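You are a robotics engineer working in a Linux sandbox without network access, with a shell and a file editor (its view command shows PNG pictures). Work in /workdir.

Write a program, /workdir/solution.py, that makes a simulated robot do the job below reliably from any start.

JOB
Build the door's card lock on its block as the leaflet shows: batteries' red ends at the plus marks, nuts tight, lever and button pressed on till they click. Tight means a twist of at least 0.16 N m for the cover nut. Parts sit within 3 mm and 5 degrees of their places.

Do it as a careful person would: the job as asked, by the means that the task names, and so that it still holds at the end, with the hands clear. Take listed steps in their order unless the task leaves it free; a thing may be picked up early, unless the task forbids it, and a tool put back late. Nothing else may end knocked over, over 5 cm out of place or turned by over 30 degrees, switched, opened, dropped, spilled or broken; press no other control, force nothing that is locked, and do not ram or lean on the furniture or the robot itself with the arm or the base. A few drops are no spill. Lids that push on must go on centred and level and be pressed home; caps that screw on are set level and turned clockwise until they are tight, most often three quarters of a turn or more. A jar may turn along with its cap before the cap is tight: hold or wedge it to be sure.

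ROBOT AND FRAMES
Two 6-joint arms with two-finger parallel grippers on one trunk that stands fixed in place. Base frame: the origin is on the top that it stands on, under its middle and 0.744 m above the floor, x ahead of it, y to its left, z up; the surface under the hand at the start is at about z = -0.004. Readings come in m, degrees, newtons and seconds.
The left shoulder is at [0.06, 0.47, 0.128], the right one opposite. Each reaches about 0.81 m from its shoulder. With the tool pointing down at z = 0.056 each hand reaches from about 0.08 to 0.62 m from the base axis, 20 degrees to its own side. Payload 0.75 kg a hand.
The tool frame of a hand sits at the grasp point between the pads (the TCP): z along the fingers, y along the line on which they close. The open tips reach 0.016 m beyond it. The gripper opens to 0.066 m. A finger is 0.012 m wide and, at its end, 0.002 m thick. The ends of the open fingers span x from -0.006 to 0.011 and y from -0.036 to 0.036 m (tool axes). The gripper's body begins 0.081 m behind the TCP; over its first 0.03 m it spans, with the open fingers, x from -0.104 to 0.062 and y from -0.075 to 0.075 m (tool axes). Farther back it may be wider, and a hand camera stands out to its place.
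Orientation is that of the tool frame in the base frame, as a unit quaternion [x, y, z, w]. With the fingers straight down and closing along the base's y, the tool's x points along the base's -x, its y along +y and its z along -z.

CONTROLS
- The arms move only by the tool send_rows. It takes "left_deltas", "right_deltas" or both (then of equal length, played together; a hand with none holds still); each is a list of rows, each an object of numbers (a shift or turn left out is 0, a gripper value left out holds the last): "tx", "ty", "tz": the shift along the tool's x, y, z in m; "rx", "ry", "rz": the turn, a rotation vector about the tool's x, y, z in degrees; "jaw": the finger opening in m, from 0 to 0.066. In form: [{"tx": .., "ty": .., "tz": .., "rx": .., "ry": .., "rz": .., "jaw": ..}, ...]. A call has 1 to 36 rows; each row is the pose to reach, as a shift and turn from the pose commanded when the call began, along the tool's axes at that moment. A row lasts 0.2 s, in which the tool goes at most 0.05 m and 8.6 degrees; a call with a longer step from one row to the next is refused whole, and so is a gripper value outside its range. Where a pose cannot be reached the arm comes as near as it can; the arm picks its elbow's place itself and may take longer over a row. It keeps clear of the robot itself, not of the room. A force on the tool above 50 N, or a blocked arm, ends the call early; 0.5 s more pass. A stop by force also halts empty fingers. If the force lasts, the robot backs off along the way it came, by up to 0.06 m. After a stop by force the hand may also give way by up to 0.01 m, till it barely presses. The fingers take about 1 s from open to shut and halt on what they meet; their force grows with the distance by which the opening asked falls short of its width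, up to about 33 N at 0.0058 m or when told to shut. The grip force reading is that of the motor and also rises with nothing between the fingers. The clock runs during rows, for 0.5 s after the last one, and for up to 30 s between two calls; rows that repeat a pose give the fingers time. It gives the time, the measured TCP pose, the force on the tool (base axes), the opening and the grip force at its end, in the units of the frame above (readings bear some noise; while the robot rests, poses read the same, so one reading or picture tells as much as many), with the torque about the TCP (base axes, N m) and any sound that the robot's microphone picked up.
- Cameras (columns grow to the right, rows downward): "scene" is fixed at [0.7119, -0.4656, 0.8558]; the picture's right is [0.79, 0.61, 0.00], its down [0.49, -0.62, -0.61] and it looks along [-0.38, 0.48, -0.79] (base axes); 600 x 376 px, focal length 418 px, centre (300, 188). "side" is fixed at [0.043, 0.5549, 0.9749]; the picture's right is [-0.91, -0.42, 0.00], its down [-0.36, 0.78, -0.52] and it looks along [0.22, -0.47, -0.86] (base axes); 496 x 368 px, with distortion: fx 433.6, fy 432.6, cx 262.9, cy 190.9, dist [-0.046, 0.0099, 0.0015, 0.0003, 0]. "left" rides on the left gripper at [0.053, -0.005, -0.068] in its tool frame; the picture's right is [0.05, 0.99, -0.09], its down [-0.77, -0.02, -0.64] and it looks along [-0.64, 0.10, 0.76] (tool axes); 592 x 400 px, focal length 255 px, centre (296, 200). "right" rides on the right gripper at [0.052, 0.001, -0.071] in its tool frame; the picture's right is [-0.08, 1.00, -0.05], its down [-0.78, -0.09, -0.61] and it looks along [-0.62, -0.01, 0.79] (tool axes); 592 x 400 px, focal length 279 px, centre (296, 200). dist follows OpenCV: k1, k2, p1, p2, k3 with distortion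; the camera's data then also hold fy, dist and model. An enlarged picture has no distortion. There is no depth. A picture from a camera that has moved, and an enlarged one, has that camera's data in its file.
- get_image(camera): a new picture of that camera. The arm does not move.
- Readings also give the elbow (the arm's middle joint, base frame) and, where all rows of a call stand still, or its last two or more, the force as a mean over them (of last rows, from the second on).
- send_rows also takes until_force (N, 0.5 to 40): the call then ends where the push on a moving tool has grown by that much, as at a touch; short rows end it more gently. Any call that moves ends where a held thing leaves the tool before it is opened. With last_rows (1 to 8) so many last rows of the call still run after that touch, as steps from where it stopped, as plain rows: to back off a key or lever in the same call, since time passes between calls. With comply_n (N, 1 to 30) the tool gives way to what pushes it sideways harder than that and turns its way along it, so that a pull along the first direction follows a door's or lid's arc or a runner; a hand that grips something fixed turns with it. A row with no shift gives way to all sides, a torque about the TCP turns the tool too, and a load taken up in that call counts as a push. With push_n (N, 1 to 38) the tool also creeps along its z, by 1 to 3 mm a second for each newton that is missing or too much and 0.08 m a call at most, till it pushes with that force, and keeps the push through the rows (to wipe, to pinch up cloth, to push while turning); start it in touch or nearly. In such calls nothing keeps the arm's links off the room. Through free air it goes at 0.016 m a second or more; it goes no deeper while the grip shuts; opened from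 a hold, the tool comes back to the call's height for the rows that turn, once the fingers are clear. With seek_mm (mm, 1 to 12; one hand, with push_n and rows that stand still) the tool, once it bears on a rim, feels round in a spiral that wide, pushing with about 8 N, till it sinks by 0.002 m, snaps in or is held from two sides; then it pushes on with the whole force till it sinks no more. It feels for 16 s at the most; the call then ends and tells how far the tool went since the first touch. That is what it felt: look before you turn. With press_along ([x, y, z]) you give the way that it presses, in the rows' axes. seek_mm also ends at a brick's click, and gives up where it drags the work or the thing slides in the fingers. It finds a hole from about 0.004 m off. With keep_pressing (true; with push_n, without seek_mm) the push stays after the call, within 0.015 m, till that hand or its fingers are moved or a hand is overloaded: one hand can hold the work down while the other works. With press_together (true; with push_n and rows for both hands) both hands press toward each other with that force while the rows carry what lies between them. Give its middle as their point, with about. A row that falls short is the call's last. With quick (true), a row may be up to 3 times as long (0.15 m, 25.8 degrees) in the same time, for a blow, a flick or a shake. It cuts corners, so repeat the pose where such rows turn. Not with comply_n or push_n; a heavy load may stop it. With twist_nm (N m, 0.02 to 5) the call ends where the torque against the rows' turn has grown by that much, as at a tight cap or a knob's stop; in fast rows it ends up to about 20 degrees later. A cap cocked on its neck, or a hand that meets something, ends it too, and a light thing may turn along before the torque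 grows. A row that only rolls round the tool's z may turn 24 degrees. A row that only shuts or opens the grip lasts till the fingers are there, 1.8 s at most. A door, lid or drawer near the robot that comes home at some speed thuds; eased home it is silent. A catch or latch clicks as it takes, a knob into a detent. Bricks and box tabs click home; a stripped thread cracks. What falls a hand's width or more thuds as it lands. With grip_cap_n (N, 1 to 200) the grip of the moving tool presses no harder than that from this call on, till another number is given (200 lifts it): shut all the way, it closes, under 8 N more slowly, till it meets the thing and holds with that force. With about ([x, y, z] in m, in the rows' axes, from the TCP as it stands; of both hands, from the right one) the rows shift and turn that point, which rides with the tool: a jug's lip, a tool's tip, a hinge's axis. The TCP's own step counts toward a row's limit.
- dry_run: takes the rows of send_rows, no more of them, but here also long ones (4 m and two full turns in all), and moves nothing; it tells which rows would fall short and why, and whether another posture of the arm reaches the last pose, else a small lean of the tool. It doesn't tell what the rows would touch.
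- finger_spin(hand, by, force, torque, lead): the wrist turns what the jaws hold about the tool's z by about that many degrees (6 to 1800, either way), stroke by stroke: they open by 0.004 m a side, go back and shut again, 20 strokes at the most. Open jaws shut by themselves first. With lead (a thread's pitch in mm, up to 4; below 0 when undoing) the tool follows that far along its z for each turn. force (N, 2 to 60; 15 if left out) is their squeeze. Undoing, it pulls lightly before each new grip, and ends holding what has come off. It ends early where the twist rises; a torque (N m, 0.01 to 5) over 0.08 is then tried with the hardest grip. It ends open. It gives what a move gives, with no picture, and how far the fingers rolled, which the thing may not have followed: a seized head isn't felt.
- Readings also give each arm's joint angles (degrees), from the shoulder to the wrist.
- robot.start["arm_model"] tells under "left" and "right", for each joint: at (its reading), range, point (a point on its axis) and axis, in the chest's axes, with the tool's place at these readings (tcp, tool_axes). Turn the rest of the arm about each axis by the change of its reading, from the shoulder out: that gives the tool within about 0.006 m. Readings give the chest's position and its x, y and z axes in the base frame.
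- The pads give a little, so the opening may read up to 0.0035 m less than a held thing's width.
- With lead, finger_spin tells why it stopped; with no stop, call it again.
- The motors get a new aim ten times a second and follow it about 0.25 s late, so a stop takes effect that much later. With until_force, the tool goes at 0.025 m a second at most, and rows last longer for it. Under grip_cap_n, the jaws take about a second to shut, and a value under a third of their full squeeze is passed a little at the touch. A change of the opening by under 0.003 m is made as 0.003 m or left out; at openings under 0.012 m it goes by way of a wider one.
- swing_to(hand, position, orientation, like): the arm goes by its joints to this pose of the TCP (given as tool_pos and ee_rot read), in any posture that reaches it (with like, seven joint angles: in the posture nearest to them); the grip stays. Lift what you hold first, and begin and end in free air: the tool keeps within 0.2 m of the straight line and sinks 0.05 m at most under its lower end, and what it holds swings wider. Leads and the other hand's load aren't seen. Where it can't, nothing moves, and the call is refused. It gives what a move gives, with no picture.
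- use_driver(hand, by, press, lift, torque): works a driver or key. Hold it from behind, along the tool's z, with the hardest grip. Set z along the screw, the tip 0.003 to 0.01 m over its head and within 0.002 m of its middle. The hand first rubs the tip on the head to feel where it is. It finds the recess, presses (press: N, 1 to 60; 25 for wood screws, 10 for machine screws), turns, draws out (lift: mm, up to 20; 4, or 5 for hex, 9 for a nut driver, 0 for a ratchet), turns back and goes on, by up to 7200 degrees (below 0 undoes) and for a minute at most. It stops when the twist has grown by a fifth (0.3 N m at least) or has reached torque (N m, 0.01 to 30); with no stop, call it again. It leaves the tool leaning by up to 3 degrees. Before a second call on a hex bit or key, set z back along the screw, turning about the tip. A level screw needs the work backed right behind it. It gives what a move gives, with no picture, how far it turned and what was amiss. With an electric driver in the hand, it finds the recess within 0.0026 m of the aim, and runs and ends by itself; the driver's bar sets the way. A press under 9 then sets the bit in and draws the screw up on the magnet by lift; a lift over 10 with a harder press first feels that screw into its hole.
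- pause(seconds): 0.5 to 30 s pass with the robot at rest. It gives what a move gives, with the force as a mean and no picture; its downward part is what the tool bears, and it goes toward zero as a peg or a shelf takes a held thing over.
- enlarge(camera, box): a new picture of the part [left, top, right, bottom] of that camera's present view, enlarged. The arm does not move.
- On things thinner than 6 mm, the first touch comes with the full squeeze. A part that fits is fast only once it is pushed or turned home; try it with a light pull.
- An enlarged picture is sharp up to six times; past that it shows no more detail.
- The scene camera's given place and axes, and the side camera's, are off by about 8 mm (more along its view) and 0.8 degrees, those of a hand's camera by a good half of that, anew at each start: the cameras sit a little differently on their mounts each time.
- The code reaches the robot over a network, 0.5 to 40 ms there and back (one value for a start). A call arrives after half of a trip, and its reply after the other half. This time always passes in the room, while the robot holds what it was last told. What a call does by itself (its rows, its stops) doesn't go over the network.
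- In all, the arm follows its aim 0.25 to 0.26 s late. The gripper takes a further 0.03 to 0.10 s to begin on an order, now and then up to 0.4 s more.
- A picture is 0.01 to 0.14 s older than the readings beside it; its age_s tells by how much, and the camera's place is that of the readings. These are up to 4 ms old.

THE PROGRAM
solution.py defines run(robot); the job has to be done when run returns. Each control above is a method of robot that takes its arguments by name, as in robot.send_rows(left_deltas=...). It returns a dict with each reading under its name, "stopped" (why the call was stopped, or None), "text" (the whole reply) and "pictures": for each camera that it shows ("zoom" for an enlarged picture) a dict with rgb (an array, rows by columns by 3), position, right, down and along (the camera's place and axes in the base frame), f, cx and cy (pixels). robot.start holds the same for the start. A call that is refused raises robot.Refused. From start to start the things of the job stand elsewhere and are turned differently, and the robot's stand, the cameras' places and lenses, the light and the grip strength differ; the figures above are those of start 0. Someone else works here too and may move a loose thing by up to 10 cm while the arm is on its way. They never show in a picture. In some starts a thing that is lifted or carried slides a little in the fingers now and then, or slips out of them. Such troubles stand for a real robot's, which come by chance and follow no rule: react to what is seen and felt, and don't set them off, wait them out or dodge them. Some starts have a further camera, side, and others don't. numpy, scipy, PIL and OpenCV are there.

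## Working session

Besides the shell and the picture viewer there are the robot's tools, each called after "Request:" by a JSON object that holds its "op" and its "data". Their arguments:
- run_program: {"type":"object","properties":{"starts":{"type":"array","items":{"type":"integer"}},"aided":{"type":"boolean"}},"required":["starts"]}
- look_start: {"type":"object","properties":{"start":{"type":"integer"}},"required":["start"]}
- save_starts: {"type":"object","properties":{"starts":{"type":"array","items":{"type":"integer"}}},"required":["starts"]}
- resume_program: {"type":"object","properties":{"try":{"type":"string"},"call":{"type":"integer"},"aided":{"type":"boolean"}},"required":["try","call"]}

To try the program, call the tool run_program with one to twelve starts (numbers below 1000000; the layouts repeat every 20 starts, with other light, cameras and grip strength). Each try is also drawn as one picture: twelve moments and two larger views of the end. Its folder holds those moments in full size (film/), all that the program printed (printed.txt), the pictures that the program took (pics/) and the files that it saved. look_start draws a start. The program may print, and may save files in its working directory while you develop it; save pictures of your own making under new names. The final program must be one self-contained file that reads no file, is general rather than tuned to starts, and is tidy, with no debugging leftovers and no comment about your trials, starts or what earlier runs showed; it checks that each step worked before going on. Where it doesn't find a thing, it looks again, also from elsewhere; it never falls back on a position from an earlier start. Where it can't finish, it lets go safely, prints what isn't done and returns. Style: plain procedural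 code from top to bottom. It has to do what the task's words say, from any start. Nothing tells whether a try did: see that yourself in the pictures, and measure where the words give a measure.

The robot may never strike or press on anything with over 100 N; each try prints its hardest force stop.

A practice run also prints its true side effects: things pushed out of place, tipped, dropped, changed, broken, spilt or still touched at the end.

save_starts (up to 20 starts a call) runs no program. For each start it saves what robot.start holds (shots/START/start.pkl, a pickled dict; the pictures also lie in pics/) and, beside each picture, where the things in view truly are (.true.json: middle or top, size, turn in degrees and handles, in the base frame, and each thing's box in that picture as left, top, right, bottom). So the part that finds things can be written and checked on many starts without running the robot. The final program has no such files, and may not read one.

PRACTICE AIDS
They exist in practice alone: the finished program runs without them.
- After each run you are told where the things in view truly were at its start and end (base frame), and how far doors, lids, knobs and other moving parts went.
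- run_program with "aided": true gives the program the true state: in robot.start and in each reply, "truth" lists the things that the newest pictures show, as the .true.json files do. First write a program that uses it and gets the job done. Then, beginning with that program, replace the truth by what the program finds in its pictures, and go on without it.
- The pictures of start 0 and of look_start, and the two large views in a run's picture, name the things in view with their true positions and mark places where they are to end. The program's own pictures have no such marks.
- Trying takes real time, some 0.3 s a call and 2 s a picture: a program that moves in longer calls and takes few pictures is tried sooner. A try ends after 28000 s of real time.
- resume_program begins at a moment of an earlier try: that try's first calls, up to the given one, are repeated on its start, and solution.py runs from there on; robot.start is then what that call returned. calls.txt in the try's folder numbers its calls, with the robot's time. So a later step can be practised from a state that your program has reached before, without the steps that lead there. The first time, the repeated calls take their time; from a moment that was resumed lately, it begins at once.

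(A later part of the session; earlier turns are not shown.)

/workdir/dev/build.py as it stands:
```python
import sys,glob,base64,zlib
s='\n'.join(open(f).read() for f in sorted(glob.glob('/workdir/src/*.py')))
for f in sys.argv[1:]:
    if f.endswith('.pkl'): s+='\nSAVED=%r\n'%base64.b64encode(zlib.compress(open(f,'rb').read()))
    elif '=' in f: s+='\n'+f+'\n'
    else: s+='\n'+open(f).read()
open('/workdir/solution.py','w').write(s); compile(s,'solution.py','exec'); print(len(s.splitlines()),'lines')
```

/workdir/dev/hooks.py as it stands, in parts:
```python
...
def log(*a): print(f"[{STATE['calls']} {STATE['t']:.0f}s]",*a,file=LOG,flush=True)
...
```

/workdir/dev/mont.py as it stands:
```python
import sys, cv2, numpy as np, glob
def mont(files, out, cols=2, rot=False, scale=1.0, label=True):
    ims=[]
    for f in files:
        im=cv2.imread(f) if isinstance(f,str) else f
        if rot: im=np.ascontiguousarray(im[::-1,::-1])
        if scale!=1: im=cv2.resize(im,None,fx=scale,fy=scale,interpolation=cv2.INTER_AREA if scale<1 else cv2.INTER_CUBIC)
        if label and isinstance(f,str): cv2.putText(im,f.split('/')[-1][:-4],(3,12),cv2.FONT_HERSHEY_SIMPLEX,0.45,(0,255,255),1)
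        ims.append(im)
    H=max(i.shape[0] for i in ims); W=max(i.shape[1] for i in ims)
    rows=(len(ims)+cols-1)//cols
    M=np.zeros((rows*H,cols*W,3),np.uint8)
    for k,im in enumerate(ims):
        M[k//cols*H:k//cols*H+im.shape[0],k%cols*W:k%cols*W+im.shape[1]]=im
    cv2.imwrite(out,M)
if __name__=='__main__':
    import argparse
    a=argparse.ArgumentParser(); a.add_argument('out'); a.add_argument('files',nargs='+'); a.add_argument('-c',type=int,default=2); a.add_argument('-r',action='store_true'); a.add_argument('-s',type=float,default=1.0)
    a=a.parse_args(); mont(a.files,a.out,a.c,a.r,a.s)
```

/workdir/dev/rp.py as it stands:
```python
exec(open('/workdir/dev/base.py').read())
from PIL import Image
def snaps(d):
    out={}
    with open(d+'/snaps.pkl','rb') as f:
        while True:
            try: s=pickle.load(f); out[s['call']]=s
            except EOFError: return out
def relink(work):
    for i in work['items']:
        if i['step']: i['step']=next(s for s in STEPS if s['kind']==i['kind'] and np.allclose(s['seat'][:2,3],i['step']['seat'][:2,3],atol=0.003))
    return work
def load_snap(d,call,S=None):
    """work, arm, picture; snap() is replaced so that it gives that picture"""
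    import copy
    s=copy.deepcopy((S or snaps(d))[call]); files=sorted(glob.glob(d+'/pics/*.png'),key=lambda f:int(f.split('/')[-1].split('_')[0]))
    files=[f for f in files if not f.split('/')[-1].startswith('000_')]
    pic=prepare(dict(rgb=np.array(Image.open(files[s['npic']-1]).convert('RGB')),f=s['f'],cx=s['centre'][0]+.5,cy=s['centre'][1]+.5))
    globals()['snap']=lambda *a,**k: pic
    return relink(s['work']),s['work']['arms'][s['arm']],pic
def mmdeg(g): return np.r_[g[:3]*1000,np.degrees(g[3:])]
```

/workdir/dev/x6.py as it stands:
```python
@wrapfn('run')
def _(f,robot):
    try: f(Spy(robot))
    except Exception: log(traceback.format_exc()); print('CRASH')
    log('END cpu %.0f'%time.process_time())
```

```bash
cd /workdir && cut -c1-170 runs/031_start2/log.txt | tail -n +17 | head -90
```

```text
[643 1170s]   glide err [ 0.14 -0.2  -1.42  0.3  -0.12 -0.21] F [ 3.  -4.2  2.4] z 141.4
[644 1170s]  held share 0.50/0.51 open 21.1 moved [-0.1  -0.01  0.19 -0.02 -0.14 -0.02]
[644 1170s]  lock share 0.41/0.00 trim [ 0.29 -0.19  0.32 -0.02 -0.01 -0.  ]
[645 1172s]   glide err [0.67 0.15 0.85 0.02 0.08 0.41] F [  9.4 -18.8   2.2] z 140.6
[646 1174s]   glide err [ 0.46  0.27  1.95 -0.11  0.03  0.42] F [ 10.1 -16.8   2. ] z 139.3
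[647 1176s]   feel  err [-0.3   0.82  1.45 -0.3  -0.11  0.1 ] F [  7.1 -13.6   0.4] z 129.4
[648 1178s]   feel  err [-0.48 -0.18 -2.16  0.05 -0.14 -0.03] F [ 2.2 -4.2  3.6] z 113.8
[649 1179s]   PRESS 4.5 err [-0.59  0.14 -0.9   0.13 -0.22 -0.15] F [ 2.9 -5.5 11.8]
[650 1181s]    reply send_rows {} None heard: snap
[650 1181s]   PRESS 11.5 err [-0.19  0.55 -0.7   0.05 -0.26 -0.14] F [-1.6  4.  18.2]
[652 1186s]   PRESS 5.5 err [ 0.21  0.64  0.1   0.16 -0.22 -0.18] F [ 3.7 -7.9 13.7]
[654 1190s]   feel  err [-0.85  0.78 -1.49 -0.05  0.09 -0.03] F [ 0.5 -1.  -4.6] z 124.7
[655 1192s]   glide err [-0.37  0.93 -1.47  0.13  0.31 -0.06] F [-0.7  1.5 -4.3] z 149.2
[656 1192s]  lock share 0.35/0.35 trim [ 0.11 -0.25 -0.13 -0.03 -0.   -0.  ]
[656 1192s] SEATED lever share 0.37/0.45 score 0.30 off [-0.53 -0.21  0.2  -1.26 -2.11  0.09] at [-54.85  -0.53  29.21   2.06  -1.44   0.51] True
[656 1192s] STEP 14 button cpu 5
[656 1192s] plan button right w 26.000000000000004 tilt 24 direct q [  -1.    7.  126.   33.   51. -108.] cpu 1.0
[657 1201s]   travel left err [-2.54  1.28 -1.58  0.14  0.34  0.48] q [ 12. -24. 117.  -1.  87.  -9.] took 9
[658 1206s]   travel right err [ 1.12  0.29  0.52 -0.32 -0.41 -0.09] q [  -1.    0.  123.   29.   59. -102.] took 4
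[659 1206s]  measure button True share 0.54 moved [-3.8  -4.22 -0.11 -0.86  0.3   0.  ] tilt 0.9 rest -0.3
[660 1208s]   glide err [ 0.74 -0.88  0.34  0.01 -0.24 -0.11] F [ 1.4 -0.1  3.4] z 48.0
[661 1208s]  measure button True share 0.50 moved [-0.16 -0.31  0.61  0.85 -0.28  0.  ] tilt 0.0 rest 0.5
[662 1210s]   glide err [-0.82  0.33 -0.17 -0.2   0.25  0.49] F [0.9 0.7 2.5] z 30.5
[664 1213s]   feel  err [-0.1  -0.49 -1.19  0.29  0.06 -0.12] F [ 0.8  0.9 -5.5] z 40.8
[665 1215s]   glide err [ 0.08  0.03 -1.1   0.07 -0.12  0.16] F [ 0.8 -0.4 -6.5] z 75.7
[666 1215s]  held share 0.70/0.70 open 24.2 moved [-0.33 -0.11  0.37 -0.33 -0.16  0.13]
[667 1221s]   travel right err [-0.73  0.07 -2.52 -0.36  0.49  0.43] q [56. 38. 54.  6. 64. -5.] took 7
[668 1221s]  held share 0.68/0.69 open 24.2 moved [-0.07  0.03  0.11  0.09 -0.46 -0.04]
[668 1221s]  lock share 0.43/0.49 trim [-2.63  0.95 -1.9   0.14  0.48  0.03]
[669 1224s]   glide err [ 0.14 -0.9  -1.1  -0.02 -0.09 -0.09] F [-0.6 -0.7  1.5] z 120.7
[670 1224s]  held share 0.67/0.67 open 24.2 moved [-0.05 -0.05  0.01  0.16 -0.24 -0.07]
[670 1224s]  lock share 0.40/0.00 trim [ 0.31  0.23  0.29  0.01 -0.   -0.01]
[671 1226s]   glide err [ 0.66 -0.14  0.28 -0.02  0.3  -0.1 ] F [-5.9 -8.4 -2. ] z 118.9
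[672 1228s]   glide err [ 1.63 -0.53  0.68 -0.04 -0.09  0.07] F [11.9 15.   1.1] z 116.9
[673 1230s]   feel  err [ 0.52 -0.17  4.68  0.25 -0.54  0.09] F [ 8.8 13.7  0.3] z 111.5
[674 1232s]   glide err [ 0.39 -0.75  2.32 -0.19 -0.28 -0.18] F [ 1.2  3.3 -4. ] z 124.1
[675 1232s]  held share 0.67/0.67 open 24.2 moved [-0.04  0.01  0.05 -0.   -0.12  0.  ]
[675 1232s]  lock share 0.38/0.00 trim [-0.38 -0.09 -0.52  0.01  0.01 -0.02]
[676 1234s]   glide err [ 0.1  -0.22 -0.44  0.01 -0.02 -0.15] F [-0.8 -0.7  2.5] z 118.2
[677 1235s]   glide err [ 0.37 -0.31  0.65  0.09 -0.07 -0.02] F [0.2 1.1 3.1] z 116.9
[678 1237s]   feel  err [-0.04  0.32 -0.75  0.11  0.15 -0.02] F [-0.5 -0.6  2.9] z 106.1
[679 1239s]   feel  err [ 0.22  0.24 -0.17  0.26 -0.    0.07] F [2.1 3.5 4.1] z 104.7
[680 1240s]   PRESS 3 err [ 0.42  0.54 -0.19  0.27  0.06 -0.37] F [1.6 0.9 9. ]
[681 1242s]   PRESS 10 err [ 0.21  0.34 -0.21  0.26 -0.   -0.02] F [-3.8 -5.9 14.9]
[682 1243s]   PRESS 18 err [-0.19  0.44 -0.09  0.32  0.14 -0.38] F [ 0.1 -1.4 27.5]
[683 1245s]    reply send_rows {} None heard: snap
[683 1245s]   PRESS 26 err [-0.65 -0.08 -6.13 -0.47 -0.06  0.48] F [-1.3  0.2 31.8]
[685 1251s]   PRESS 4 err [-0.58 -0.24  0.16 -0.09 -0.44  0.78] F [ 2.8  3.4 15.9]
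[687 1254s]   feel  err [ 2.95 -1.62  1.83  0.53 -0.23 -0.65] F [ 1.8  3.3 -5. ] z 113.2
[688 1256s]   glide err [-0.1  -0.48  1.07  0.29  0.12 -0.27] F [ 0.   2.7 -4.8] z 140.3
[689 1256s]  lock share 0.38/0.38 trim [-0.13  0.43  0.2   0.05  0.02 -0.19]
[689 1256s] SEATED button share 0.52/0.60 score 0.50 off [-0.12  0.53  0.01  0.14  0.09 -0.  ] at [-102.54   -0.08   29.01    0.16    0.16  150.04] True
```

```bash
cd /workdir && rm -rf runs/01[5-9]_start2 runs/02[0-6]_start2 && python3 dev/build.py dev/hooks.py dev/x6.py ATTEMPTS=4
```

```text
2034 lines
```

Request:
{"op": "run_program", "data": {"starts": [60,61,62,63,64,65]}}

```text
start 60: the program ran to its end; ended at 1290 s after 716 calls; force stops 0; side effects: none; picture: runs/032_start60/film.png
truly, at the start (base frame, m): square spindle middle [0.427, 0.303, 0.041], turned -14.0 degrees; spring cassette middle [0.4, 0.454, 0.008], turned -47.0 degrees; clutch wheel middle [0.473, 0.341, 0.013], turned -128.0 degrees; bolt bush middle [0.455, 0.377, 0.013], turned 87.0 degrees; lock motor middle [0.33, 0.246, 0.017], turned -178.0 degrees; reader circuit middle [0.218, 0.402, 0.015], turned -77.0 degrees; battery holder middle [0.241, -0.255, 0.014], turned -178.0 degrees; lock battery middle [0.501, -0.234, 0.013], turned 60.0 degrees; lock battery middle [0.326, -0.142, 0.013], turned 176.0 degrees; lock battery middle [0.205, -0.038, 0.013], turned -137.0 degrees; lock cover middle [0.277, 0.041, 0.028], turned 98.0 degrees; cover nut middle [0.321, -0.198, 0.015], turned -21.0 degrees; cover nut middle [0.333, -0.369, 0.005], turned -4.0 degrees; bolt button middle [0.386, -0.377, 0.007], turned 86.0 degrees; lock lever middle [0.171, 0.268, 0.016], turned -59.0 degrees; lock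 block middle [0.412, 0.048, 0.049], turned -87.0 degrees
truly, at the end (base frame, m): square spindle middle [0.346, -0.004, 0.067], turned -152.0 degrees; spring cassette middle [0.347, -0.004, 0.059], turned -62.0 degrees; clutch wheel middle [0.347, -0.004, 0.071], turned -62.0 degrees; bolt bush middle [0.324, 0.037, 0.059], turned 65.0 degrees; lock motor middle [0.367, -0.042, 0.063], turned 118.0 degrees; reader circuit middle [0.383, -0.074, 0.061], turned -62.0 degrees; battery holder middle [0.413, -0.13, 0.06], turned -62.0 degrees; lock battery middle [0.413, -0.129, 0.063], turned 119.0 degrees; lock battery middle [0.429, -0.12, 0.063], turned -62.0 degrees; lock battery middle [0.398, -0.138, 0.063], turned -62.0 degrees; lock cover middle [0.372, -0.053, 0.072], turned -62.0 degrees; cover nut middle [0.436, -0.172, 0.09], turned -177.0 degrees; cover nut middle [0.308, 0.068, 0.093], turned 37.0 degrees; bolt button middle [0.388, -0.396, 0.007], turned 72.0 degrees; lock lever middle [0.175, 0.232, 0.016], turned -74.0 degrees; lock block middle [0.372, -0.052, 0.049], turned -62.0 degrees
Once more: the cassette is not in the fingers as it should be.
Once more: the nut is not on its stud.
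Once more: the lock can't be made out.
Once more: the nut lies where no hand can take it.
Stopped because the nut lies where no hand can take it.  Not fitted: nut, lever, button.

start 61: the program ran to its end; ended at 1251 s after 738 calls; force stops 1, the hardest at 50 N; side effects: none; picture: runs/032_start61/film.png
truly, at the start (base frame, m): square spindle middle [0.451, 0.321, 0.042], turned 107.0 degrees; spring cassette middle [0.513, 0.464, 0.012], turned 121.0 degrees; clutch wheel middle [0.294, 0.283, 0.014], turned -170.0 degrees; bolt bush middle [0.441, 0.482, 0.003], turned -70.0 degrees; lock motor middle [0.182, 0.155, 0.018], turned -21.0 degrees; reader circuit middle [0.312, 0.425, 0.016], turned 65.0 degrees; battery holder middle [0.465, -0.264, 0.015], turned 29.0 degrees; lock battery middle [0.424, -0.212, 0.015], turned -168.0 degrees; lock battery middle [0.377, -0.17, 0.015], turned 96.0 degrees; lock battery middle [0.19, -0.142, 0.015], turned 34.0 degrees; lock cover middle [0.26, 0.078, 0.029], turned 92.0 degrees; cover nut middle [0.284, -0.213, 0.016], turned 179.0 degrees; cover nut middle [0.314, -0.337, 0.005], turned -169.0 degrees; bolt button middle [0.379, -0.275, 0.019], turned -173.0 degrees; lock lever middle [0.226, 0.348, 0.026], turned 179.0 degrees; lock block middle [0.398, 0.081, 0.05], turned -91.0 degrees
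truly, at the end (base frame, m): square spindle middle [0.388, 0.125, 0.068], turned -6.0 degrees; spring cassette middle [0.388, 0.125, 0.06], turned 174.0 degrees; bolt bush middle [0.392, 0.172, 0.06], turned -60.0 degrees; lock motor middle [0.383, 0.083, 0.064], turned 84.0 degrees; reader circuit middle [0.38, 0.048, 0.062], turned -96.0 degrees; battery holder middle [0.374, -0.015, 0.061], turned -96.0 degrees; lock battery middle [0.392, -0.016, 0.064], turned -96.0 degrees; lock battery middle [0.357, -0.013, 0.064], turned -95.0 degrees; lock battery middle [0.374, -0.015, 0.064], turned 85.0 degrees; lock cover middle [0.382, 0.072, 0.073], turned -96.0 degrees; cover nut middle [0.37, -0.04, 0.091], turned 98.0 degrees; cover nut middle [0.368, -0.065, 0.094], turned 32.0 degrees; bolt button middle [0.379, -0.275, 0.019], turned -173.0 degrees; lock lever middle [0.226, 0.348, 0.026], turned 179.0 degrees; door lock work board middle [0.338, 0.082, 0.013], turned -91.0 degrees; lock block middle [0.382, 0.071, 0.05], turned -96.0 degrees
Once more: the spindle won't go into its place.
Once more: the cassette can't be put in as it is held.
Once more: the battery is not where it was.
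Once more: the nut won't get tight.
Once more: the hand met something on its way.
Once more: the nut is not on its stud.
Stopped because the nut is not where it was.  Not fitted: nut, nut, lever, button.

start 62: the program ran to its end; ended at 1136 s after 677 calls; force stops 0; side effects: none; picture: runs/032_start62/film.png
truly, at the start (base frame, m): square spindle middle [0.431, 0.19, 0.038], turned -87.0 degrees; spring cassette middle [0.281, 0.296, 0.01], turned -85.0 degrees; clutch wheel middle [0.314, 0.163, 0.01], turned 20.0 degrees; bolt bush middle [0.364, 0.32, 0.01], turned -162.0 degrees; lock motor middle [0.291, 0.226, 0.014], turned -49.0 degrees; reader circuit middle [0.475, 0.291, 0.012], turned -127.0 degrees; battery holder middle [0.458, -0.395, 0.011], turned -132.0 degrees; lock battery middle [0.224, -0.371, 0.011], turned -169.0 degrees; lock battery middle [0.37, -0.332, 0.011], turned 3.0 degrees; lock battery middle [0.259, -0.241, 0.011], turned 20.0 degrees; lock cover middle [0.255, -0.065, 0.025], turned 94.0 degrees; cover nut middle [0.288, -0.302, 0.012], turned 133.0 degrees; cover nut middle [0.342, -0.408, 0.012], turned -128.0 degrees; bolt button middle [0.373, -0.39, 0.015], turned 91.0 degrees; lock lever middle [0.19, 0.174, 0.016], turned 31.0 degrees; lock block middle [0.4, -0.054, 0.046], turned -86.0 degrees
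truly, at the end (base frame, m): square spindle middle [0.396, 0.001, 0.064], turned -176.0 degrees; spring cassette middle [0.396, 0.001, 0.056], turned 4.0 degrees; clutch wheel middle [0.396, 0.001, 0.068], turned 2.0 degrees; bolt bush middle [0.392, 0.048, 0.056], turned -174.0 degrees; lock motor middle [0.399, -0.042, 0.06], turned 94.0 degrees; reader circuit middle [0.402, -0.078, 0.058], turned -86.0 degrees; battery holder middle [0.407, -0.141, 0.057], turned -86.0 degrees; lock battery middle [0.389, -0.143, 0.06], turned -86.0 degrees; lock battery middle [0.407, -0.141, 0.06], turned 94.0 degrees; lock battery middle [0.424, -0.14, 0.06], turned -86.0 degrees; lock cover middle [0.4, -0.054, 0.069], turned -86.0 degrees; cover nut middle [0.41, -0.189, 0.087], turned 142.0 degrees; cover nut middle [0.342, -0.408, 0.012], turned -128.0 degrees; bolt button middle [0.373, -0.39, 0.015], turned 91.0 degrees; lock lever middle [0.19, 0.174, 0.016], turned 31.0 degrees; lock block middle [0.4, -0.054, 0.046], turned -86.0 degrees
Once more: the spindle does not sit as it should.
Once more: the wheel won't go into its place.
Once more: the nut lies where no hand can take it.
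Once more: the nut lies where no hand can take it.
Once more: the nut lies where no hand can take it.
Stopped because the nut lies where no hand can take it.  Not fitted: nut, lever, button.

start 63: the program ran to its end; ended at 249 s after 117 calls; force stops 0; side effects: none; picture: runs/032_start63/film.png
truly, at the start (base frame, m): square spindle middle [0.491, 0.265, 0.042], turned -142.0 degrees; spring cassette middle [0.468, 0.403, 0.014], turned -66.0 degrees; clutch wheel middle [0.439, 0.253, 0.014], turned -142.0 degrees; bolt bush middle [0.391, 0.447, 0.004], turned 37.0 degrees; lock motor middle [0.226, 0.204, 0.019], turned -9.0 degrees; reader circuit middle [0.376, 0.368, 0.017], turned 168.0 degrees; battery holder middle [0.253, -0.353, 0.012], turned -5.0 degrees; lock battery middle [0.451, -0.208, 0.015], turned 24.0 degrees; lock battery middle [0.166, -0.178, 0.015], turned 93.0 degrees; lock battery middle [0.244, -0.137, 0.015], turned 105.0 degrees; lock cover middle [0.269, 0.05, 0.029], turned 83.0 degrees; cover nut middle [0.244, -0.203, 0.017], turned 76.0 degrees; cover nut middle [0.284, -0.276, 0.017], turned 143.0 degrees; bolt button middle [0.376, -0.252, 0.02], turned 48.0 degrees; lock lever middle [0.238, 0.324, 0.017], turned -110.0 degrees; lock block middle [0.413, 0.032, 0.05], turned -97.0 degrees
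truly, at the end (base frame, m): square spindle middle [0.196, -0.033, 0.012], turned 177.0 degrees; spring cassette middle [0.472, 0.384, 0.014], turned -67.0 degrees; clutch wheel middle [0.441, 0.234, 0.014], turned -143.0 degrees; bolt bush middle [0.391, 0.447, 0.004], turned 37.0 degrees; lock motor middle [0.227, 0.189, 0.019], turned -10.0 degrees; reader circuit middle [0.379, 0.351, 0.017], turned 167.0 degrees; battery holder middle [0.244, -0.373, 0.011], turned -8.0 degrees; lock battery middle [0.449, -0.236, 0.015], turned 23.0 degrees; lock battery middle [0.159, -0.193, 0.015], turned 92.0 degrees; lock battery middle [0.238, -0.153, 0.015], turned 104.0 degrees; lock cover middle [0.267, 0.034, 0.029], turned 82.0 degrees; cover nut middle [0.238, -0.219, 0.017], turned 75.0 degrees; cover nut middle [0.277, -0.293, 0.017], turned 142.0 degrees; bolt button middle [0.369, -0.271, 0.02], turned 47.0 degrees; lock lever middle [0.241, 0.311, 0.017], turned -117.0 degrees; door lock work board middle [0.351, 0.022, 0.014], turned -98.0 degrees
Once more: the spindle won't go into its place.
Once more: the spindle is not in the fingers as it should be.
Once more: the spindle lies where no hand can take it.
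Stopped because the spindle lies where no hand can take it.  Not fitted: spindle, cassette, bush, wheel, motor, circuit, holder, battery, battery, battery, cover, nut, nut, lever, button.

start 64: the program ran to its end; ended at 1039 s after 596 calls; force stops 0; side effects: none; picture: runs/032_start64/film.png
truly, at the start (base frame, m): square spindle middle [0.466, 0.234, 0.043], turned -15.0 degrees; spring cassette middle [0.436, 0.4, 0.011], turned 123.0 degrees; clutch wheel middle [0.392, 0.27, 0.015], turned 34.0 degrees; bolt bush middle [0.364, -0.316, 0.016], turned -170.0 degrees; lock motor middle [0.205, 0.12, 0.02], turned -166.0 degrees; reader circuit middle [0.293, 0.372, 0.018], turned -52.0 degrees; battery holder middle [0.241, -0.355, 0.017], turned -127.0 degrees; lock battery middle [0.25, -0.288, 0.016], turned 154.0 degrees; lock battery middle [0.542, -0.245, 0.016], turned 174.0 degrees; lock battery middle [0.262, -0.238, 0.016], turned 36.0 degrees; lock cover middle [0.285, -0.016, 0.03], turned 93.0 degrees; cover nut middle [0.372, -0.365, 0.018], turned -133.0 degrees; cover nut middle [0.458, 0.307, 0.018], turned 153.0 degrees; bolt button middle [0.407, -0.425, 0.01], turned 6.0 degrees; lock lever middle [0.269, 0.24, 0.022], turned 75.0 degrees; lock block middle [0.43, -0.008, 0.052], turned -87.0 degrees
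truly, at the end (base frame, m): square spindle middle [0.427, 0.048, 0.07], turned 3.0 degrees; spring cassette middle [0.427, 0.048, 0.061], turned 3.0 degrees; clutch wheel middle [0.427, 0.048, 0.073], turned 93.0 degrees; bolt bush middle [0.424, 0.094, 0.062], turned -163.0 degrees; lock motor middle [0.43, 0.004, 0.066], turned 93.0 degrees; reader circuit middle [0.432, -0.032, 0.064], turned -87.0 degrees; battery holder middle [0.435, -0.094, 0.063], turned -87.0 degrees; lock battery middle [0.418, -0.094, 0.065], turned -87.0 degrees; lock battery middle [0.435, -0.094, 0.065], turned 94.0 degrees; lock battery middle [0.453, -0.094, 0.066], turned -87.0 degrees; lock cover middle [0.246, 0.003, 0.03], turned -87.0 degrees; cover nut middle [0.372, -0.365, 0.018], turned -133.0 degrees; cover nut middle [0.458, 0.307, 0.018], turned 153.0 degrees; bolt button middle [0.407, -0.425, 0.01], turned 6.0 degrees; lock lever middle [0.269, 0.24, 0.022], turned 75.0 degrees
Once more: the cover won't go into its place.
Once more: the cover won't go into its place.
Once more: the cover won't go into its place.
Stopped because the cover won't go into its place.  Not fitted: cover, nut, nut, lever, button.

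start 65: the program ran to its end; ended at 403 s after 256 calls; force stops 0; side effects: none; picture: runs/032_start65/film.png
truly, at the start (base frame, m): square spindle middle [0.447, 0.348, 0.038], turned 7.0 degrees; spring cassette middle [0.399, 0.474, 0.01], turned -90.0 degrees; clutch wheel middle [0.35, 0.352, 0.01], turned -31.0 degrees; bolt bush middle [0.294, -0.179, 0.01], turned -94.0 degrees; lock motor middle [0.442, 0.389, 0.014], turned -136.0 degrees; reader circuit middle [0.204, 0.482, 0.012], turned 58.0 degrees; battery holder middle [0.243, -0.258, 0.011], turned -41.0 degrees; lock battery middle [0.216, -0.096, 0.01], turned 104.0 degrees; lock battery middle [0.225, -0.182, 0.01], turned 94.0 degrees; lock battery middle [0.475, -0.147, 0.01], turned 132.0 degrees; lock cover middle [0.232, 0.127, 0.025], turned 89.0 degrees; cover nut middle [0.475, 0.441, 0.012], turned 114.0 degrees; cover nut middle [0.267, -0.103, 0.012], turned 96.0 degrees; bolt button middle [0.314, -0.25, 0.015], turned -128.0 degrees; lock lever middle [0.186, 0.359, 0.013], turned -55.0 degrees; lock block middle [0.393, 0.109, 0.046], turned -91.0 degrees
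truly, at the end (base frame, m): square spindle middle [0.394, 0.165, 0.064], turned -91.0 degrees; spring cassette middle [0.394, 0.165, 0.056], turned 179.0 degrees; clutch wheel middle [0.35, 0.352, 0.01], turned -31.0 degrees; bolt bush middle [0.395, 0.21, 0.056], turned -122.0 degrees; lock motor middle [0.442, 0.389, 0.014], turned -136.0 degrees; reader circuit middle [0.204, 0.482, 0.012], turned 58.0 degrees; battery holder middle [0.243, -0.258, 0.011], turned -41.0 degrees; lock battery middle [0.216, -0.096, 0.01], turned 104.0 degrees; lock battery middle [0.225, -0.183, 0.01], turned 94.0 degrees; lock battery middle [0.475, -0.147, 0.01], turned 132.0 degrees; lock cover middle [0.232, 0.127, 0.025], turned 89.0 degrees; cover nut middle [0.475, 0.441, 0.012], turned 114.0 degrees; cover nut middle [0.267, -0.103, 0.012], turned 96.0 degrees; bolt button middle [0.314, -0.25, 0.015], turned -128.0 degrees; lock lever middle [0.186, 0.359, 0.013], turned -55.0 degrees; lock block middle [0.394, 0.109, 0.046], turned -91.0 degrees
Once more: the bush is not where it was.
Once more: the bush is not where it was put.
Once more: no bush was found.
Stopped because no bush was found.  Not fitted: bush, wheel, motor, circuit, holder, battery, battery, battery, cover, nut, nut, lever, button.
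```

```bash
cd /workdir; for d in runs/032_*; do echo == $d; grep -h "TROUBLE\|END\|Error" $d/log.txt | cut -c1-170; done
```

```text
== runs/032_start60
[100 205s] TROUBLE the cassette is not in the fingers as it should be ['do_step', 'pick', 'measure_held', 'check_grip']
[659 1182s] TROUBLE the nut is not on its stud ['do_step', 'tighten', 'reach_back']
[676 1210s] TROUBLE the lock can't be made out ['do_step', 'insert', 'come_over']
[715 1282s] TROUBLE the nut lies where no hand can take it ['do_step', 'pick', 'plan_move']
[715 1282s] TROUBLE the nut lies where no hand can take it ['do_step', 'pick', 'plan_move']
[716 1290s] END cpu 105
== runs/032_start61
[94 180s] TROUBLE the spindle won't go into its place ['do_step', 'insert', 'enter']
[138 253s] TROUBLE the cassette can't be put in as it is held ['do_step', 'insert', 'seat_for_held']
[334 598s] TROUBLE the battery is not where it was ['do_step', 'pick']
[579 1006s] TROUBLE the nut won't get tight ['do_step', 'tighten']
[593 1029s] TROUBLE the hand met something on its way ['do_step', 'insert', 'come_over', 'travel']
[679 1160s] TROUBLE the nut is not on its stud ['do_step', 'tighten', 'reach_back']
[737 1243s] TROUBLE the nut is not where it was ['do_step', 'pick']
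[738 1251s] END cpu 81
== runs/032_start62
[109 205s] TROUBLE the spindle does not sit as it should ['do_step', 'check_seated']
[225 396s] TROUBLE the wheel won't go into its place ['do_step', 'insert', 'enter']
[674 1116s] TROUBLE the nut lies where no hand can take it ['do_step', 'pick', 'plan_move']
[676 1122s] TROUBLE the nut lies where no hand can take it ['do_step', 'pick', 'plan_move']
[676 1122s] TROUBLE the nut lies where no hand can take it ['do_step', 'pick', 'plan_move']
[676 1122s] TROUBLE the nut lies where no hand can take it ['do_step', 'pick', 'plan_move']
[677 1136s] END cpu 72
== runs/032_start63
[95 190s] TROUBLE the spindle won't go into its place ['do_step', 'insert', 'enter']
[110 221s] TROUBLE the spindle is not in the fingers as it should be ['do_step', 'pick', 'check_grip']
[116 235s] TROUBLE the spindle lies where no hand can take it ['do_step', 'pick', 'plan_move']
[116 235s] TROUBLE the spindle lies where no hand can take it ['do_step', 'pick', 'plan_move']
[117 249s] END cpu 43
== runs/032_start64
[443 784s] TROUBLE the cover won't go into its place ['do_step', 'insert', 'enter']
[491 860s] TROUBLE the cover won't go into its place ['do_step', 'insert', 'enter']
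[538 936s] TROUBLE the cover won't go into its place ['do_step', 'insert', 'enter']
[586 1016s] TROUBLE the cover won't go into its place ['do_step', 'insert', 'enter']
[596 1039s] END cpu 78
== runs/032_start65
[115 212s] TROUBLE the bush is not where it was ['do_step', 'pick']
[148 275s] TROUBLE the bush is not where it was put ['do_step', 'check_seated']
[202 339s] TROUBLE no bush was found ['do_step', 'next_part']
[255 400s] TROUBLE no bush was found ['do_step', 'next_part']
[256 403s] END cpu 33
```

```bash
cd /workdir && cat > dev/lg.sh <<'E'
#!/bin/bash
# lg.sh run start from to
awk -v a=$3 -v b=$4 '{n=substr($1,2)+0} n>=a && n<=b' /workdir/runs/$1_start$2/log.txt | sed -E 's/ +/ /g; s/\[ /[/g; s/ \]/]/g; s/^\[([0-9]+) [0-9]+s\]/\1/; s/([0-9]\.[0-9])[0-9]( |\])/\1\2/g' | cut -c1-${5:-150}
E
chmod +x dev/lg.sh; dev/lg.sh 032 63 55 116
```

```text
57 travel right err [-0.8 0.7 -0.2 0.0 0.0 -0.3] q [35. 2. 84. 2. 97. 38.] took 2
60 travel right err [-0.3 0.4 0.5 -0.2 0.0 0.0] q [32. 8. 78. -6. 86. 35.] took 2
62 FOUND 8 views cpu 27 spindle 1.0 [493 266 42] t1; cassette 0.5 [471 404 14] t1; bush 0.6 [394 448 3] t1; wheel 0.8 [442 255 13] t1; motor 0.5 [228 
62 STEP 0 spindle cpu 32
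62 plan spindle left w 8.0 tilt 0 direct q [24. 28. 80. 4. 73. 61.] cpu 0.1
63 travel right err [0.3 -0.5 -0.9 0.2 0.0 0.1] q [10. -24. 118. 2. 87. -5.] took 30
64 travel left err [-0.5 0.9 -0.0 -0.3 -0.1 0.0] q [24. 25. 75. 4. 80. 61.] took 4
65 measure spindle True share 0.6 moved [-0.7 -0.9 0.0 -0.7 0.9 0.8] tilt 1.8 rest -0.2
66 glide err [-1.1 -0.9 -1.2 0.0 0.0 0.0] F [2.1 -1.2 2.9] z 98.8
67 measure spindle True share 0.6 moved [0.2 0.1 -0.1 -0.1 0.0 0.4] tilt 1.9 rest -0.3
68 glide err [-0.2 -1.1 0.3 0.0 0. 0.0] F [1.9 -0.8 2.8] z 74.1
69 glide err [-0.0 0.2 -0.8 0.0 0.0 0.2] F [1.5 -0.8 2.6] z 72.9
71 feel err [-1.8 0.7 -9.0 0.5 0.7 -0.0] F [-8.2 2.5 -15.3] z 74.9
72 glide err [-5.1 1.9 -20.5 1.1 2.4 -0.1] F [-8. 4.1 -28.5] z 90.4
73 held share 0.23/0.5 open 7.1 moved [-7.4 -0.8 1.9 0.4 -7.8 -0.4]
74 travel left err [9.4 4.0 6.9 -0.4 -1.1 0.5] q [42. 30. 62. 10. 82. 125.] took 4
75 held share 0.09/0.2 open 6.9 moved [-2.6 0.1 1.3 -0.4 -4.3 -0.5]
75 lock share 0.34/0.8 trim [0.5 18.8 0.1 0.0 -0.0 1.0]
76 glide err [-6.4 -4.8 -1.3 0.0 0.3 -0.6] F [1.9 -0.7 3.5] z 128.2
77 held share 0.35/0.4 open 6.9 moved [-3.6 -0.1 -1.2 0.1 -3.2 -0.0]
77 lock share 0.94/0.0 trim [-0.4 0.2 -0.1 0.0 0.0 -0.]
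78 glide err [-0.9 -0.2 12.1 -0.6 -0.6 0.0] F [11. -9.9 0.8] z 137.8
79 glide err [0.5 -1.2 0.9 -0.7 -0.2 0.1] F [-2.5 1.9 6.2] z 124.1
80 feel err [1.1 -2.3 10.1 -1.2 -0.5 0.2] F [5.3 -3.4 18.5] z 124.0
81 glide err [-2.2 -1.8 -2.4 0.2 0.5 0.1] F [-8.9 7.7 -2.7] z 126.3
82 held share 0.55/0.5 open 6.9 moved [-0.8 0.0 -0.1 -0.1 -0.7 -0.0]
82 lock share 0.93/0.0 trim [0.2 -0.1 0.0 -0. -0.0 -0.0]
83 glide err [-1.0 0.5 3.3 0. -0.2 -0.0] F [9.9 -9.2 1.4] z 128.9
84 glide err [-0.5 0.0 0.7 -0.2 0.0 -0.0] F [-1. -0.2 6.1] z 124.0
85 feel err [2.0 -2.7 10.2 -1.3 -0.6 0.4] F [5.1 -3.5 16.6] z 124.0
86 glide err [0.9 -0.7 -1.7 0.1 0.0 -0.0] F [-8.6 8.2 -2.6] z 127.1
87 held share 0.55/0.7 open 6.9 moved [-5.9 0.0 -0.9 -0.0 -4.8 0.2]
87 lock share 0.93/0.0 trim [-0.1 0.1 -0.0 0.0 0. -0.0]
88 glide err [-0.1 0.7 2.5 0.0 -0.2 -0.0] F [11. -10.1 1.2] z 128.5
89 glide err [0.0 0.6 0.4 -0.1 0.2 0.0] F [-2.2 3.3 5.2] z 124.0
90 feel err [1.5 -4.4 9.3 -1.4 -0.5 0.3] F [4.9 -2.9 13.4] z 123.4
91 glide err [-0.2 -1.1 2.4 -0.3 -0.2 -0.2] F [-0.9 0.1 -5.4] z 131.6
92 held share 0.85/0.8 open 6.9 moved [-0.3 0.0 -0.1 -0.0 -0.2 0.0]
92 lock share 0.94/0.0 trim [-0.2 0.0 0.0 0. 0.0 -0.]
93 glide err [1.5 -0.5 -1.7 -0.2 0.1 0.5] F [3. -1.8 5.3] z 124.2
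94 glide err [-1.1 0.1 0.6 -0.0 -0.0 -0.0] F [10.6 -9.1 0.9] z 124.1
95 feel err [0.8 -3.6 9.3 -1.2 -0.7 0.1] F [1.8 -2.6 10.6] z 123.5
95 TROUBLE the spindle won't go into its place ['do_step', 'insert', 'enter']
96 feel err [-0.6 0.2 0.5 0.1 -0.1 0.2] F [-1. 0.9 -5.3] z 169.0
97 travel left err [-0.4 -1.0 0.6 0.2 0.0 -0.0] q [68. 15. 96. 16. 50. 145.] took 4
98 held share 0.65/0.7 open 6.9 moved [-0.4 0.0 -1.3 -0.1 -1.1 -0.0]
99 glide err [-0.1 0.7 -1.5 0.0 -0.0 -0.0] F [0.8 -1.9 5.3] z 78.3
100 feel err [0.6 -1.0 5.7 -0.7 0.0 0.2] F [-0.9 3.3 12.3] z 78.1
101 relax moved [-0.1 -0.7 0.2 -0.2 -0.0 -0.2] F [-0.2 -0.5 -0.5]
103 feel err [0.0 0.2 -1.5 0.0 0.0 0.2] F [0.6 -0.7 -5.4] z 91.1
104 glide err [1.3 0.0 -0.3 -0.0 -0.0 0.5] F [0.3 0.2 -5.3] z 124.8
104 STEP 0 spindle cpu 34
104 plan spindle left w 8.0 tilt 0 direct q [72. 30. 76. 3. 74. -24.] cpu 0.1
105 travel left err [-0.1 -0.2 -1.1 0.2 0.4 -0.0] q [72. 28. 70. 3. 82. -24.] took 8
106 measure spindle True share 0.3 moved [-0.5 -4.4 0. 0.3 -1.6 1.9] tilt 1.6 rest -0.1
107 glide err [-1.3 -0.2 -0.5 -0.1 0.0 -0.5] F [1.4 -2.6 3.1] z 99.6
108 measure spindle True share 0.3 moved [0.0 0.2 0.0 -0.0 -2.1 -1.2] tilt 3.8 rest -0.2
109 glide err [0.4 -0.1 1.0 -0.1 -0.0 0.3] F [1.4 -2.2 3.6] z 75.0
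110 TROUBLE the spindle is not in the fingers as it should be ['do_step', 'pick', 'check_grip']
112 feel err [0.7 1.2 -1.5 0.2 0.0 0.0] F [0.5 -0.8 -5.5] z 117.8
112 STEP 0 spindle cpu 34
113 travel left err [-1.1 -0.5 -0.2 -0.0 -0.1 0.0] q [11. -24. 117. 3. 87. -8.] took 6
114 travel right err [-1.2 -1.1 1.0 -0.2 0.2 0.1] q [67. 33. 37. 11. 115. 73.] took 5
116 FOUND 1 views cpu 5 spindle 0.4 [199 -33 12] t90
116 TROUBLE the spindle lies where no hand can take it ['do_step', 'pick', 'plan_move']
116 STEP 0 spindle cpu 41
116 TROUBLE the spindle lies where no hand can take it ['do_step', 'pick', 'plan_move']
```

```bash
cd /workdir && for s in 60 61 62 64 65; do echo == $s; awk '/STEP 0 spindle/{f=1} f{print} /lock share/{if(f) exit}' runs/032_start$s/log.txt | grep -v "travel\|STEP" | sed -E 's/ +/ /g' | cut -c1-140; done; rm -f v/a.png; python3 dev/mont.py v/a.png runs/032_start63/o00{67,73,75,77,87,92}_*.jpg -c 3 -s 0.9
```

```text
== 60
[63 110s] plan spindle left w 8.0 tilt 0 direct q [ 23. 13. 104. 4. 61. 102.] cpu 0.0
[66 148s] measure spindle True share 0.56 moved [-0.29 1.52 -0.95 -0.07 0.44 -2.3 ] tilt 0.7 rest -1.0
[67 150s] glide err [ 0.04 1.77 1.62 -0.11 -0.31 0. ] F [ 1.7 -1.2 4. ] z 96.2
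[68 150s] measure spindle True share 0.57 moved [-0.32 0.34 -0.85 -0.16 0.1 -0.18] tilt 0.8 rest -1.9
[69 152s] glide err [ 0.25 -1.92 0.39 0.1 -0.32 -0.08] F [ 1.2 -1.6 3. ] z 68.0
[70 154s] glide err [ 0.8 -0.59 -0.55 -0.14 -0.22 -0.15] F [ 1. -0.6 1.9] z 67.1
[71 155s] glide err [ 0.41 -0.16 -0.9 -0.03 0.05 -0.24] F [ 0.8 -0.8 1.7] z 66.7
[73 158s] feel err [-2.2 0.9 -1.88 0.19 0.47 0.17] F [ 0.7 -0.5 -5.4] z 76.9
[74 160s] glide err [-1.57 1.21 -1.53 0.2 0.57 -0.09] F [ 0.6 -0.9 -5.6] z 111.3
[75 160s] held share 0.68/0.70 open 6.9 moved [ 0.17 0.47 0.47 -0.55 0.38 0.11]
[78 169s] held share 0.62/0.70 open 6.9 moved [ 0.09 0.01 -0. -0.06 -0.03 -0.19]
[78 169s] lock share 0.86/0.86 trim [-0.59 -0.35 0.01 -0.05 -0.04 0.1 ]
== 61
[62 110s] plan spindle left w 8.0 tilt 0 direct q [21. 17. 97. 0. 65. 37.] cpu 0.0
[65 134s] measure spindle True share 0.72 moved [-3.22 -0.41 0.35 -0.81 2.12 -1.04] tilt 2.2 rest 0.2
[66 136s] glide err [ 2.46 -0.21 0.64 -0.13 -0.35 0.33] F [-0.2 0.2 3.4] z 98.9
[67 136s] measure spindle True share 0.68 moved [ 0.07 -0.18 0.19 -0.18 0.15 0.28] tilt 2.5 rest 0.3
[68 138s] glide err [ 0.23 -0.8 0.2 -0.41 -0.24 -0.39] F [ 0.6 -1.6 3. ] z 72.4
[70 141s] feel err [ 0.09 -0.03 -5.77 0.3 0.63 -0.11] F [ 4.5 -2.3 -10.3] z 78.5
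[71 144s] glide err [-1.14 0.74 -2.96 0.17 0.37 0.17] F [ 0.7 -0.3 -5.2] z 111.6
[72 144s] held share 0.58/0.77 open 6.7 moved [-3.02 -0.63 0.76 0.97 -2.41 0.53]
[74 150s] held share 0.70/0.73 open 6.7 moved [ 0.08 -0.11 -0.32 0.09 0.05 0.08]
[74 150s] lock share 0.83/0.83 trim [-0.28 -0.25 -0.34 -0.06 0. -0.08]
== 62
[82 153s] plan spindle left w 8.0 tilt -16 direct q [ 42. 18. 99. -14. 52. -133.] cpu 0.2
[85 163s] measure spindle True share 0.49 moved [-1.23 -1.1 0.01 0.59 1.55 3.73] tilt 1.9 rest -0.1
[86 165s] glide err [ 0.41 0.14 0.54 -0.03 -0.34 -0.13] F [-5.9 5.8 -0.1] z 97.0
[87 165s] measure spindle True share 0.47 moved [-0.32 0.72 -0.15 0.46 0.42 -0.36] tilt 2.5 rest -0.3
[88 168s] glide err [-0.77 0.22 -1.5 0.09 0.08 -0.11] F [ 1.1 -1.9 3.5] z 69.5
[89 169s] glide err [ 0.22 1. -0.99 0.38 0.28 -0.22] F [-5.9 5.1 -2.3] z 70.0
[90 171s] glide err [-0.29 0.5 -0.9 0.45 0.28 -0.05] F [ 6.9 -5.4 -1.9] z 70.1
[92 174s] feel err [-0.06 -0.92 0.11 -0.23 0.16 0.06] F [ 0.9 0.3 -5.5] z 82.4
[93 176s] glide err [-0.06 0.26 0.67 -0.11 -0.02 0.09] F [ 0.5 0.4 -5.4] z 119.1
[94 176s] held share 0.57/0.77 open 6.8 moved [ 2.76 0. 0.1 -0.11 2.09 0.02]
[97 189s] held share 0.75/0.80 open 6.8 moved [-0.02 0.04 -0.02 -0.15 -0.05 -0.14]
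[97 189s] lock share 0.83/0.83 trim [ 0.3 0.39 0.11 0.02 -0.06 0.07]
== 64
[65 115s] plan spindle left w 8.0 tilt -8 direct q [26. 25. 84. 9. 70. 95.] cpu 0.2
[68 147s] measure spindle True share 0.70 moved [ 1.03 -1.72 -1.09 -1.7 -0.32 -0.94] tilt 1.5 rest -1.1
[69 149s] glide err [-2.12 -1.65 -0.09 0.19 0.02 0.17] F [ 1.2 -1. 3.5] z 98.1
[70 149s] measure spindle True share 0.75 moved [-0.41 -0.52 -0.06 -0.39 0.07 -0.5 ] tilt 1.9 rest -1.2
[71 152s] glide err [ 0.38 -0.32 0.93 0.12 -0.07 0.27] F [ 0.7 -1.3 3.8] z 73.3
[73 155s] feel err [-0.34 0.1 -5.8 0.41 0.46 0.22] F [ 2.4 -2.5 -9.3] z 78.0
[74 157s] glide err [ 1.2 1.28 -0.67 -0.17 -0.38 0.23] F [ 1.3 -1.6 -5.2] z 113.3
[75 157s] held share 0.60/0.75 open 6.8 moved [-1.37 -0.38 -1.37 0.18 -1.68 -0.71]
[77 162s] held share 0.79/0.79 open 6.8 moved [ 0.05 0.28 -0.3 -0.24 -0.03 -0.13]
[77 162s] lock share 0.94/0.94 trim [-0.11 0.4 0.27 -0.02 0.02 0.01]
== 65
[64 126s] plan spindle left w 8.0 tilt 0 direct q [ 19. 16. 100. -4. 65. 26.] cpu 0.1
[66 130s] measure spindle True share 0.73 moved [-0.43 -1.28 -0.14 -0.17 0.22 -2.96] tilt 0.4 rest -0.3
[67 132s] glide err [ 0.01 -0.03 -1.18 0.13 0.1 0.1 ] F [ 1.2 -0.3 4. ] z 95.9
[68 132s] measure spindle True share 0.81 moved [-1.24 -0.06 0.06 -0.05 1.06 1.06] tilt 1.4 rest -0.3
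[69 135s] glide err [ 0.26 -0.46 -0.37 0.15 -0.21 -0.24] F [ 1.7 -1.1 3.5] z 70.7
[71 138s] feel err [ 0.45 0.06 1.37 -0.06 0.13 0.22] F [ 0.3 0.5 -6.2] z 84.0
[72 140s] glide err [ 0.95 0.53 3.14 -0.05 -0.09 0.14] F [ 0.1 0.5 -5.7] z 123.1
[73 140s] held share 0.61/0.78 open 6.9 moved [-1.87 0.45 -1.59 -0.51 -1.99 -0.4 ]
[75 146s] held share 0.73/0.75 open 6.9 moved [ 0.08 -0.23 -0.01 0.01 0.05 0.19]
[75 146s] lock share 0.88/0.89 trim [-0.32 0.04 0.35 -0. 0.09 -0.05]
```

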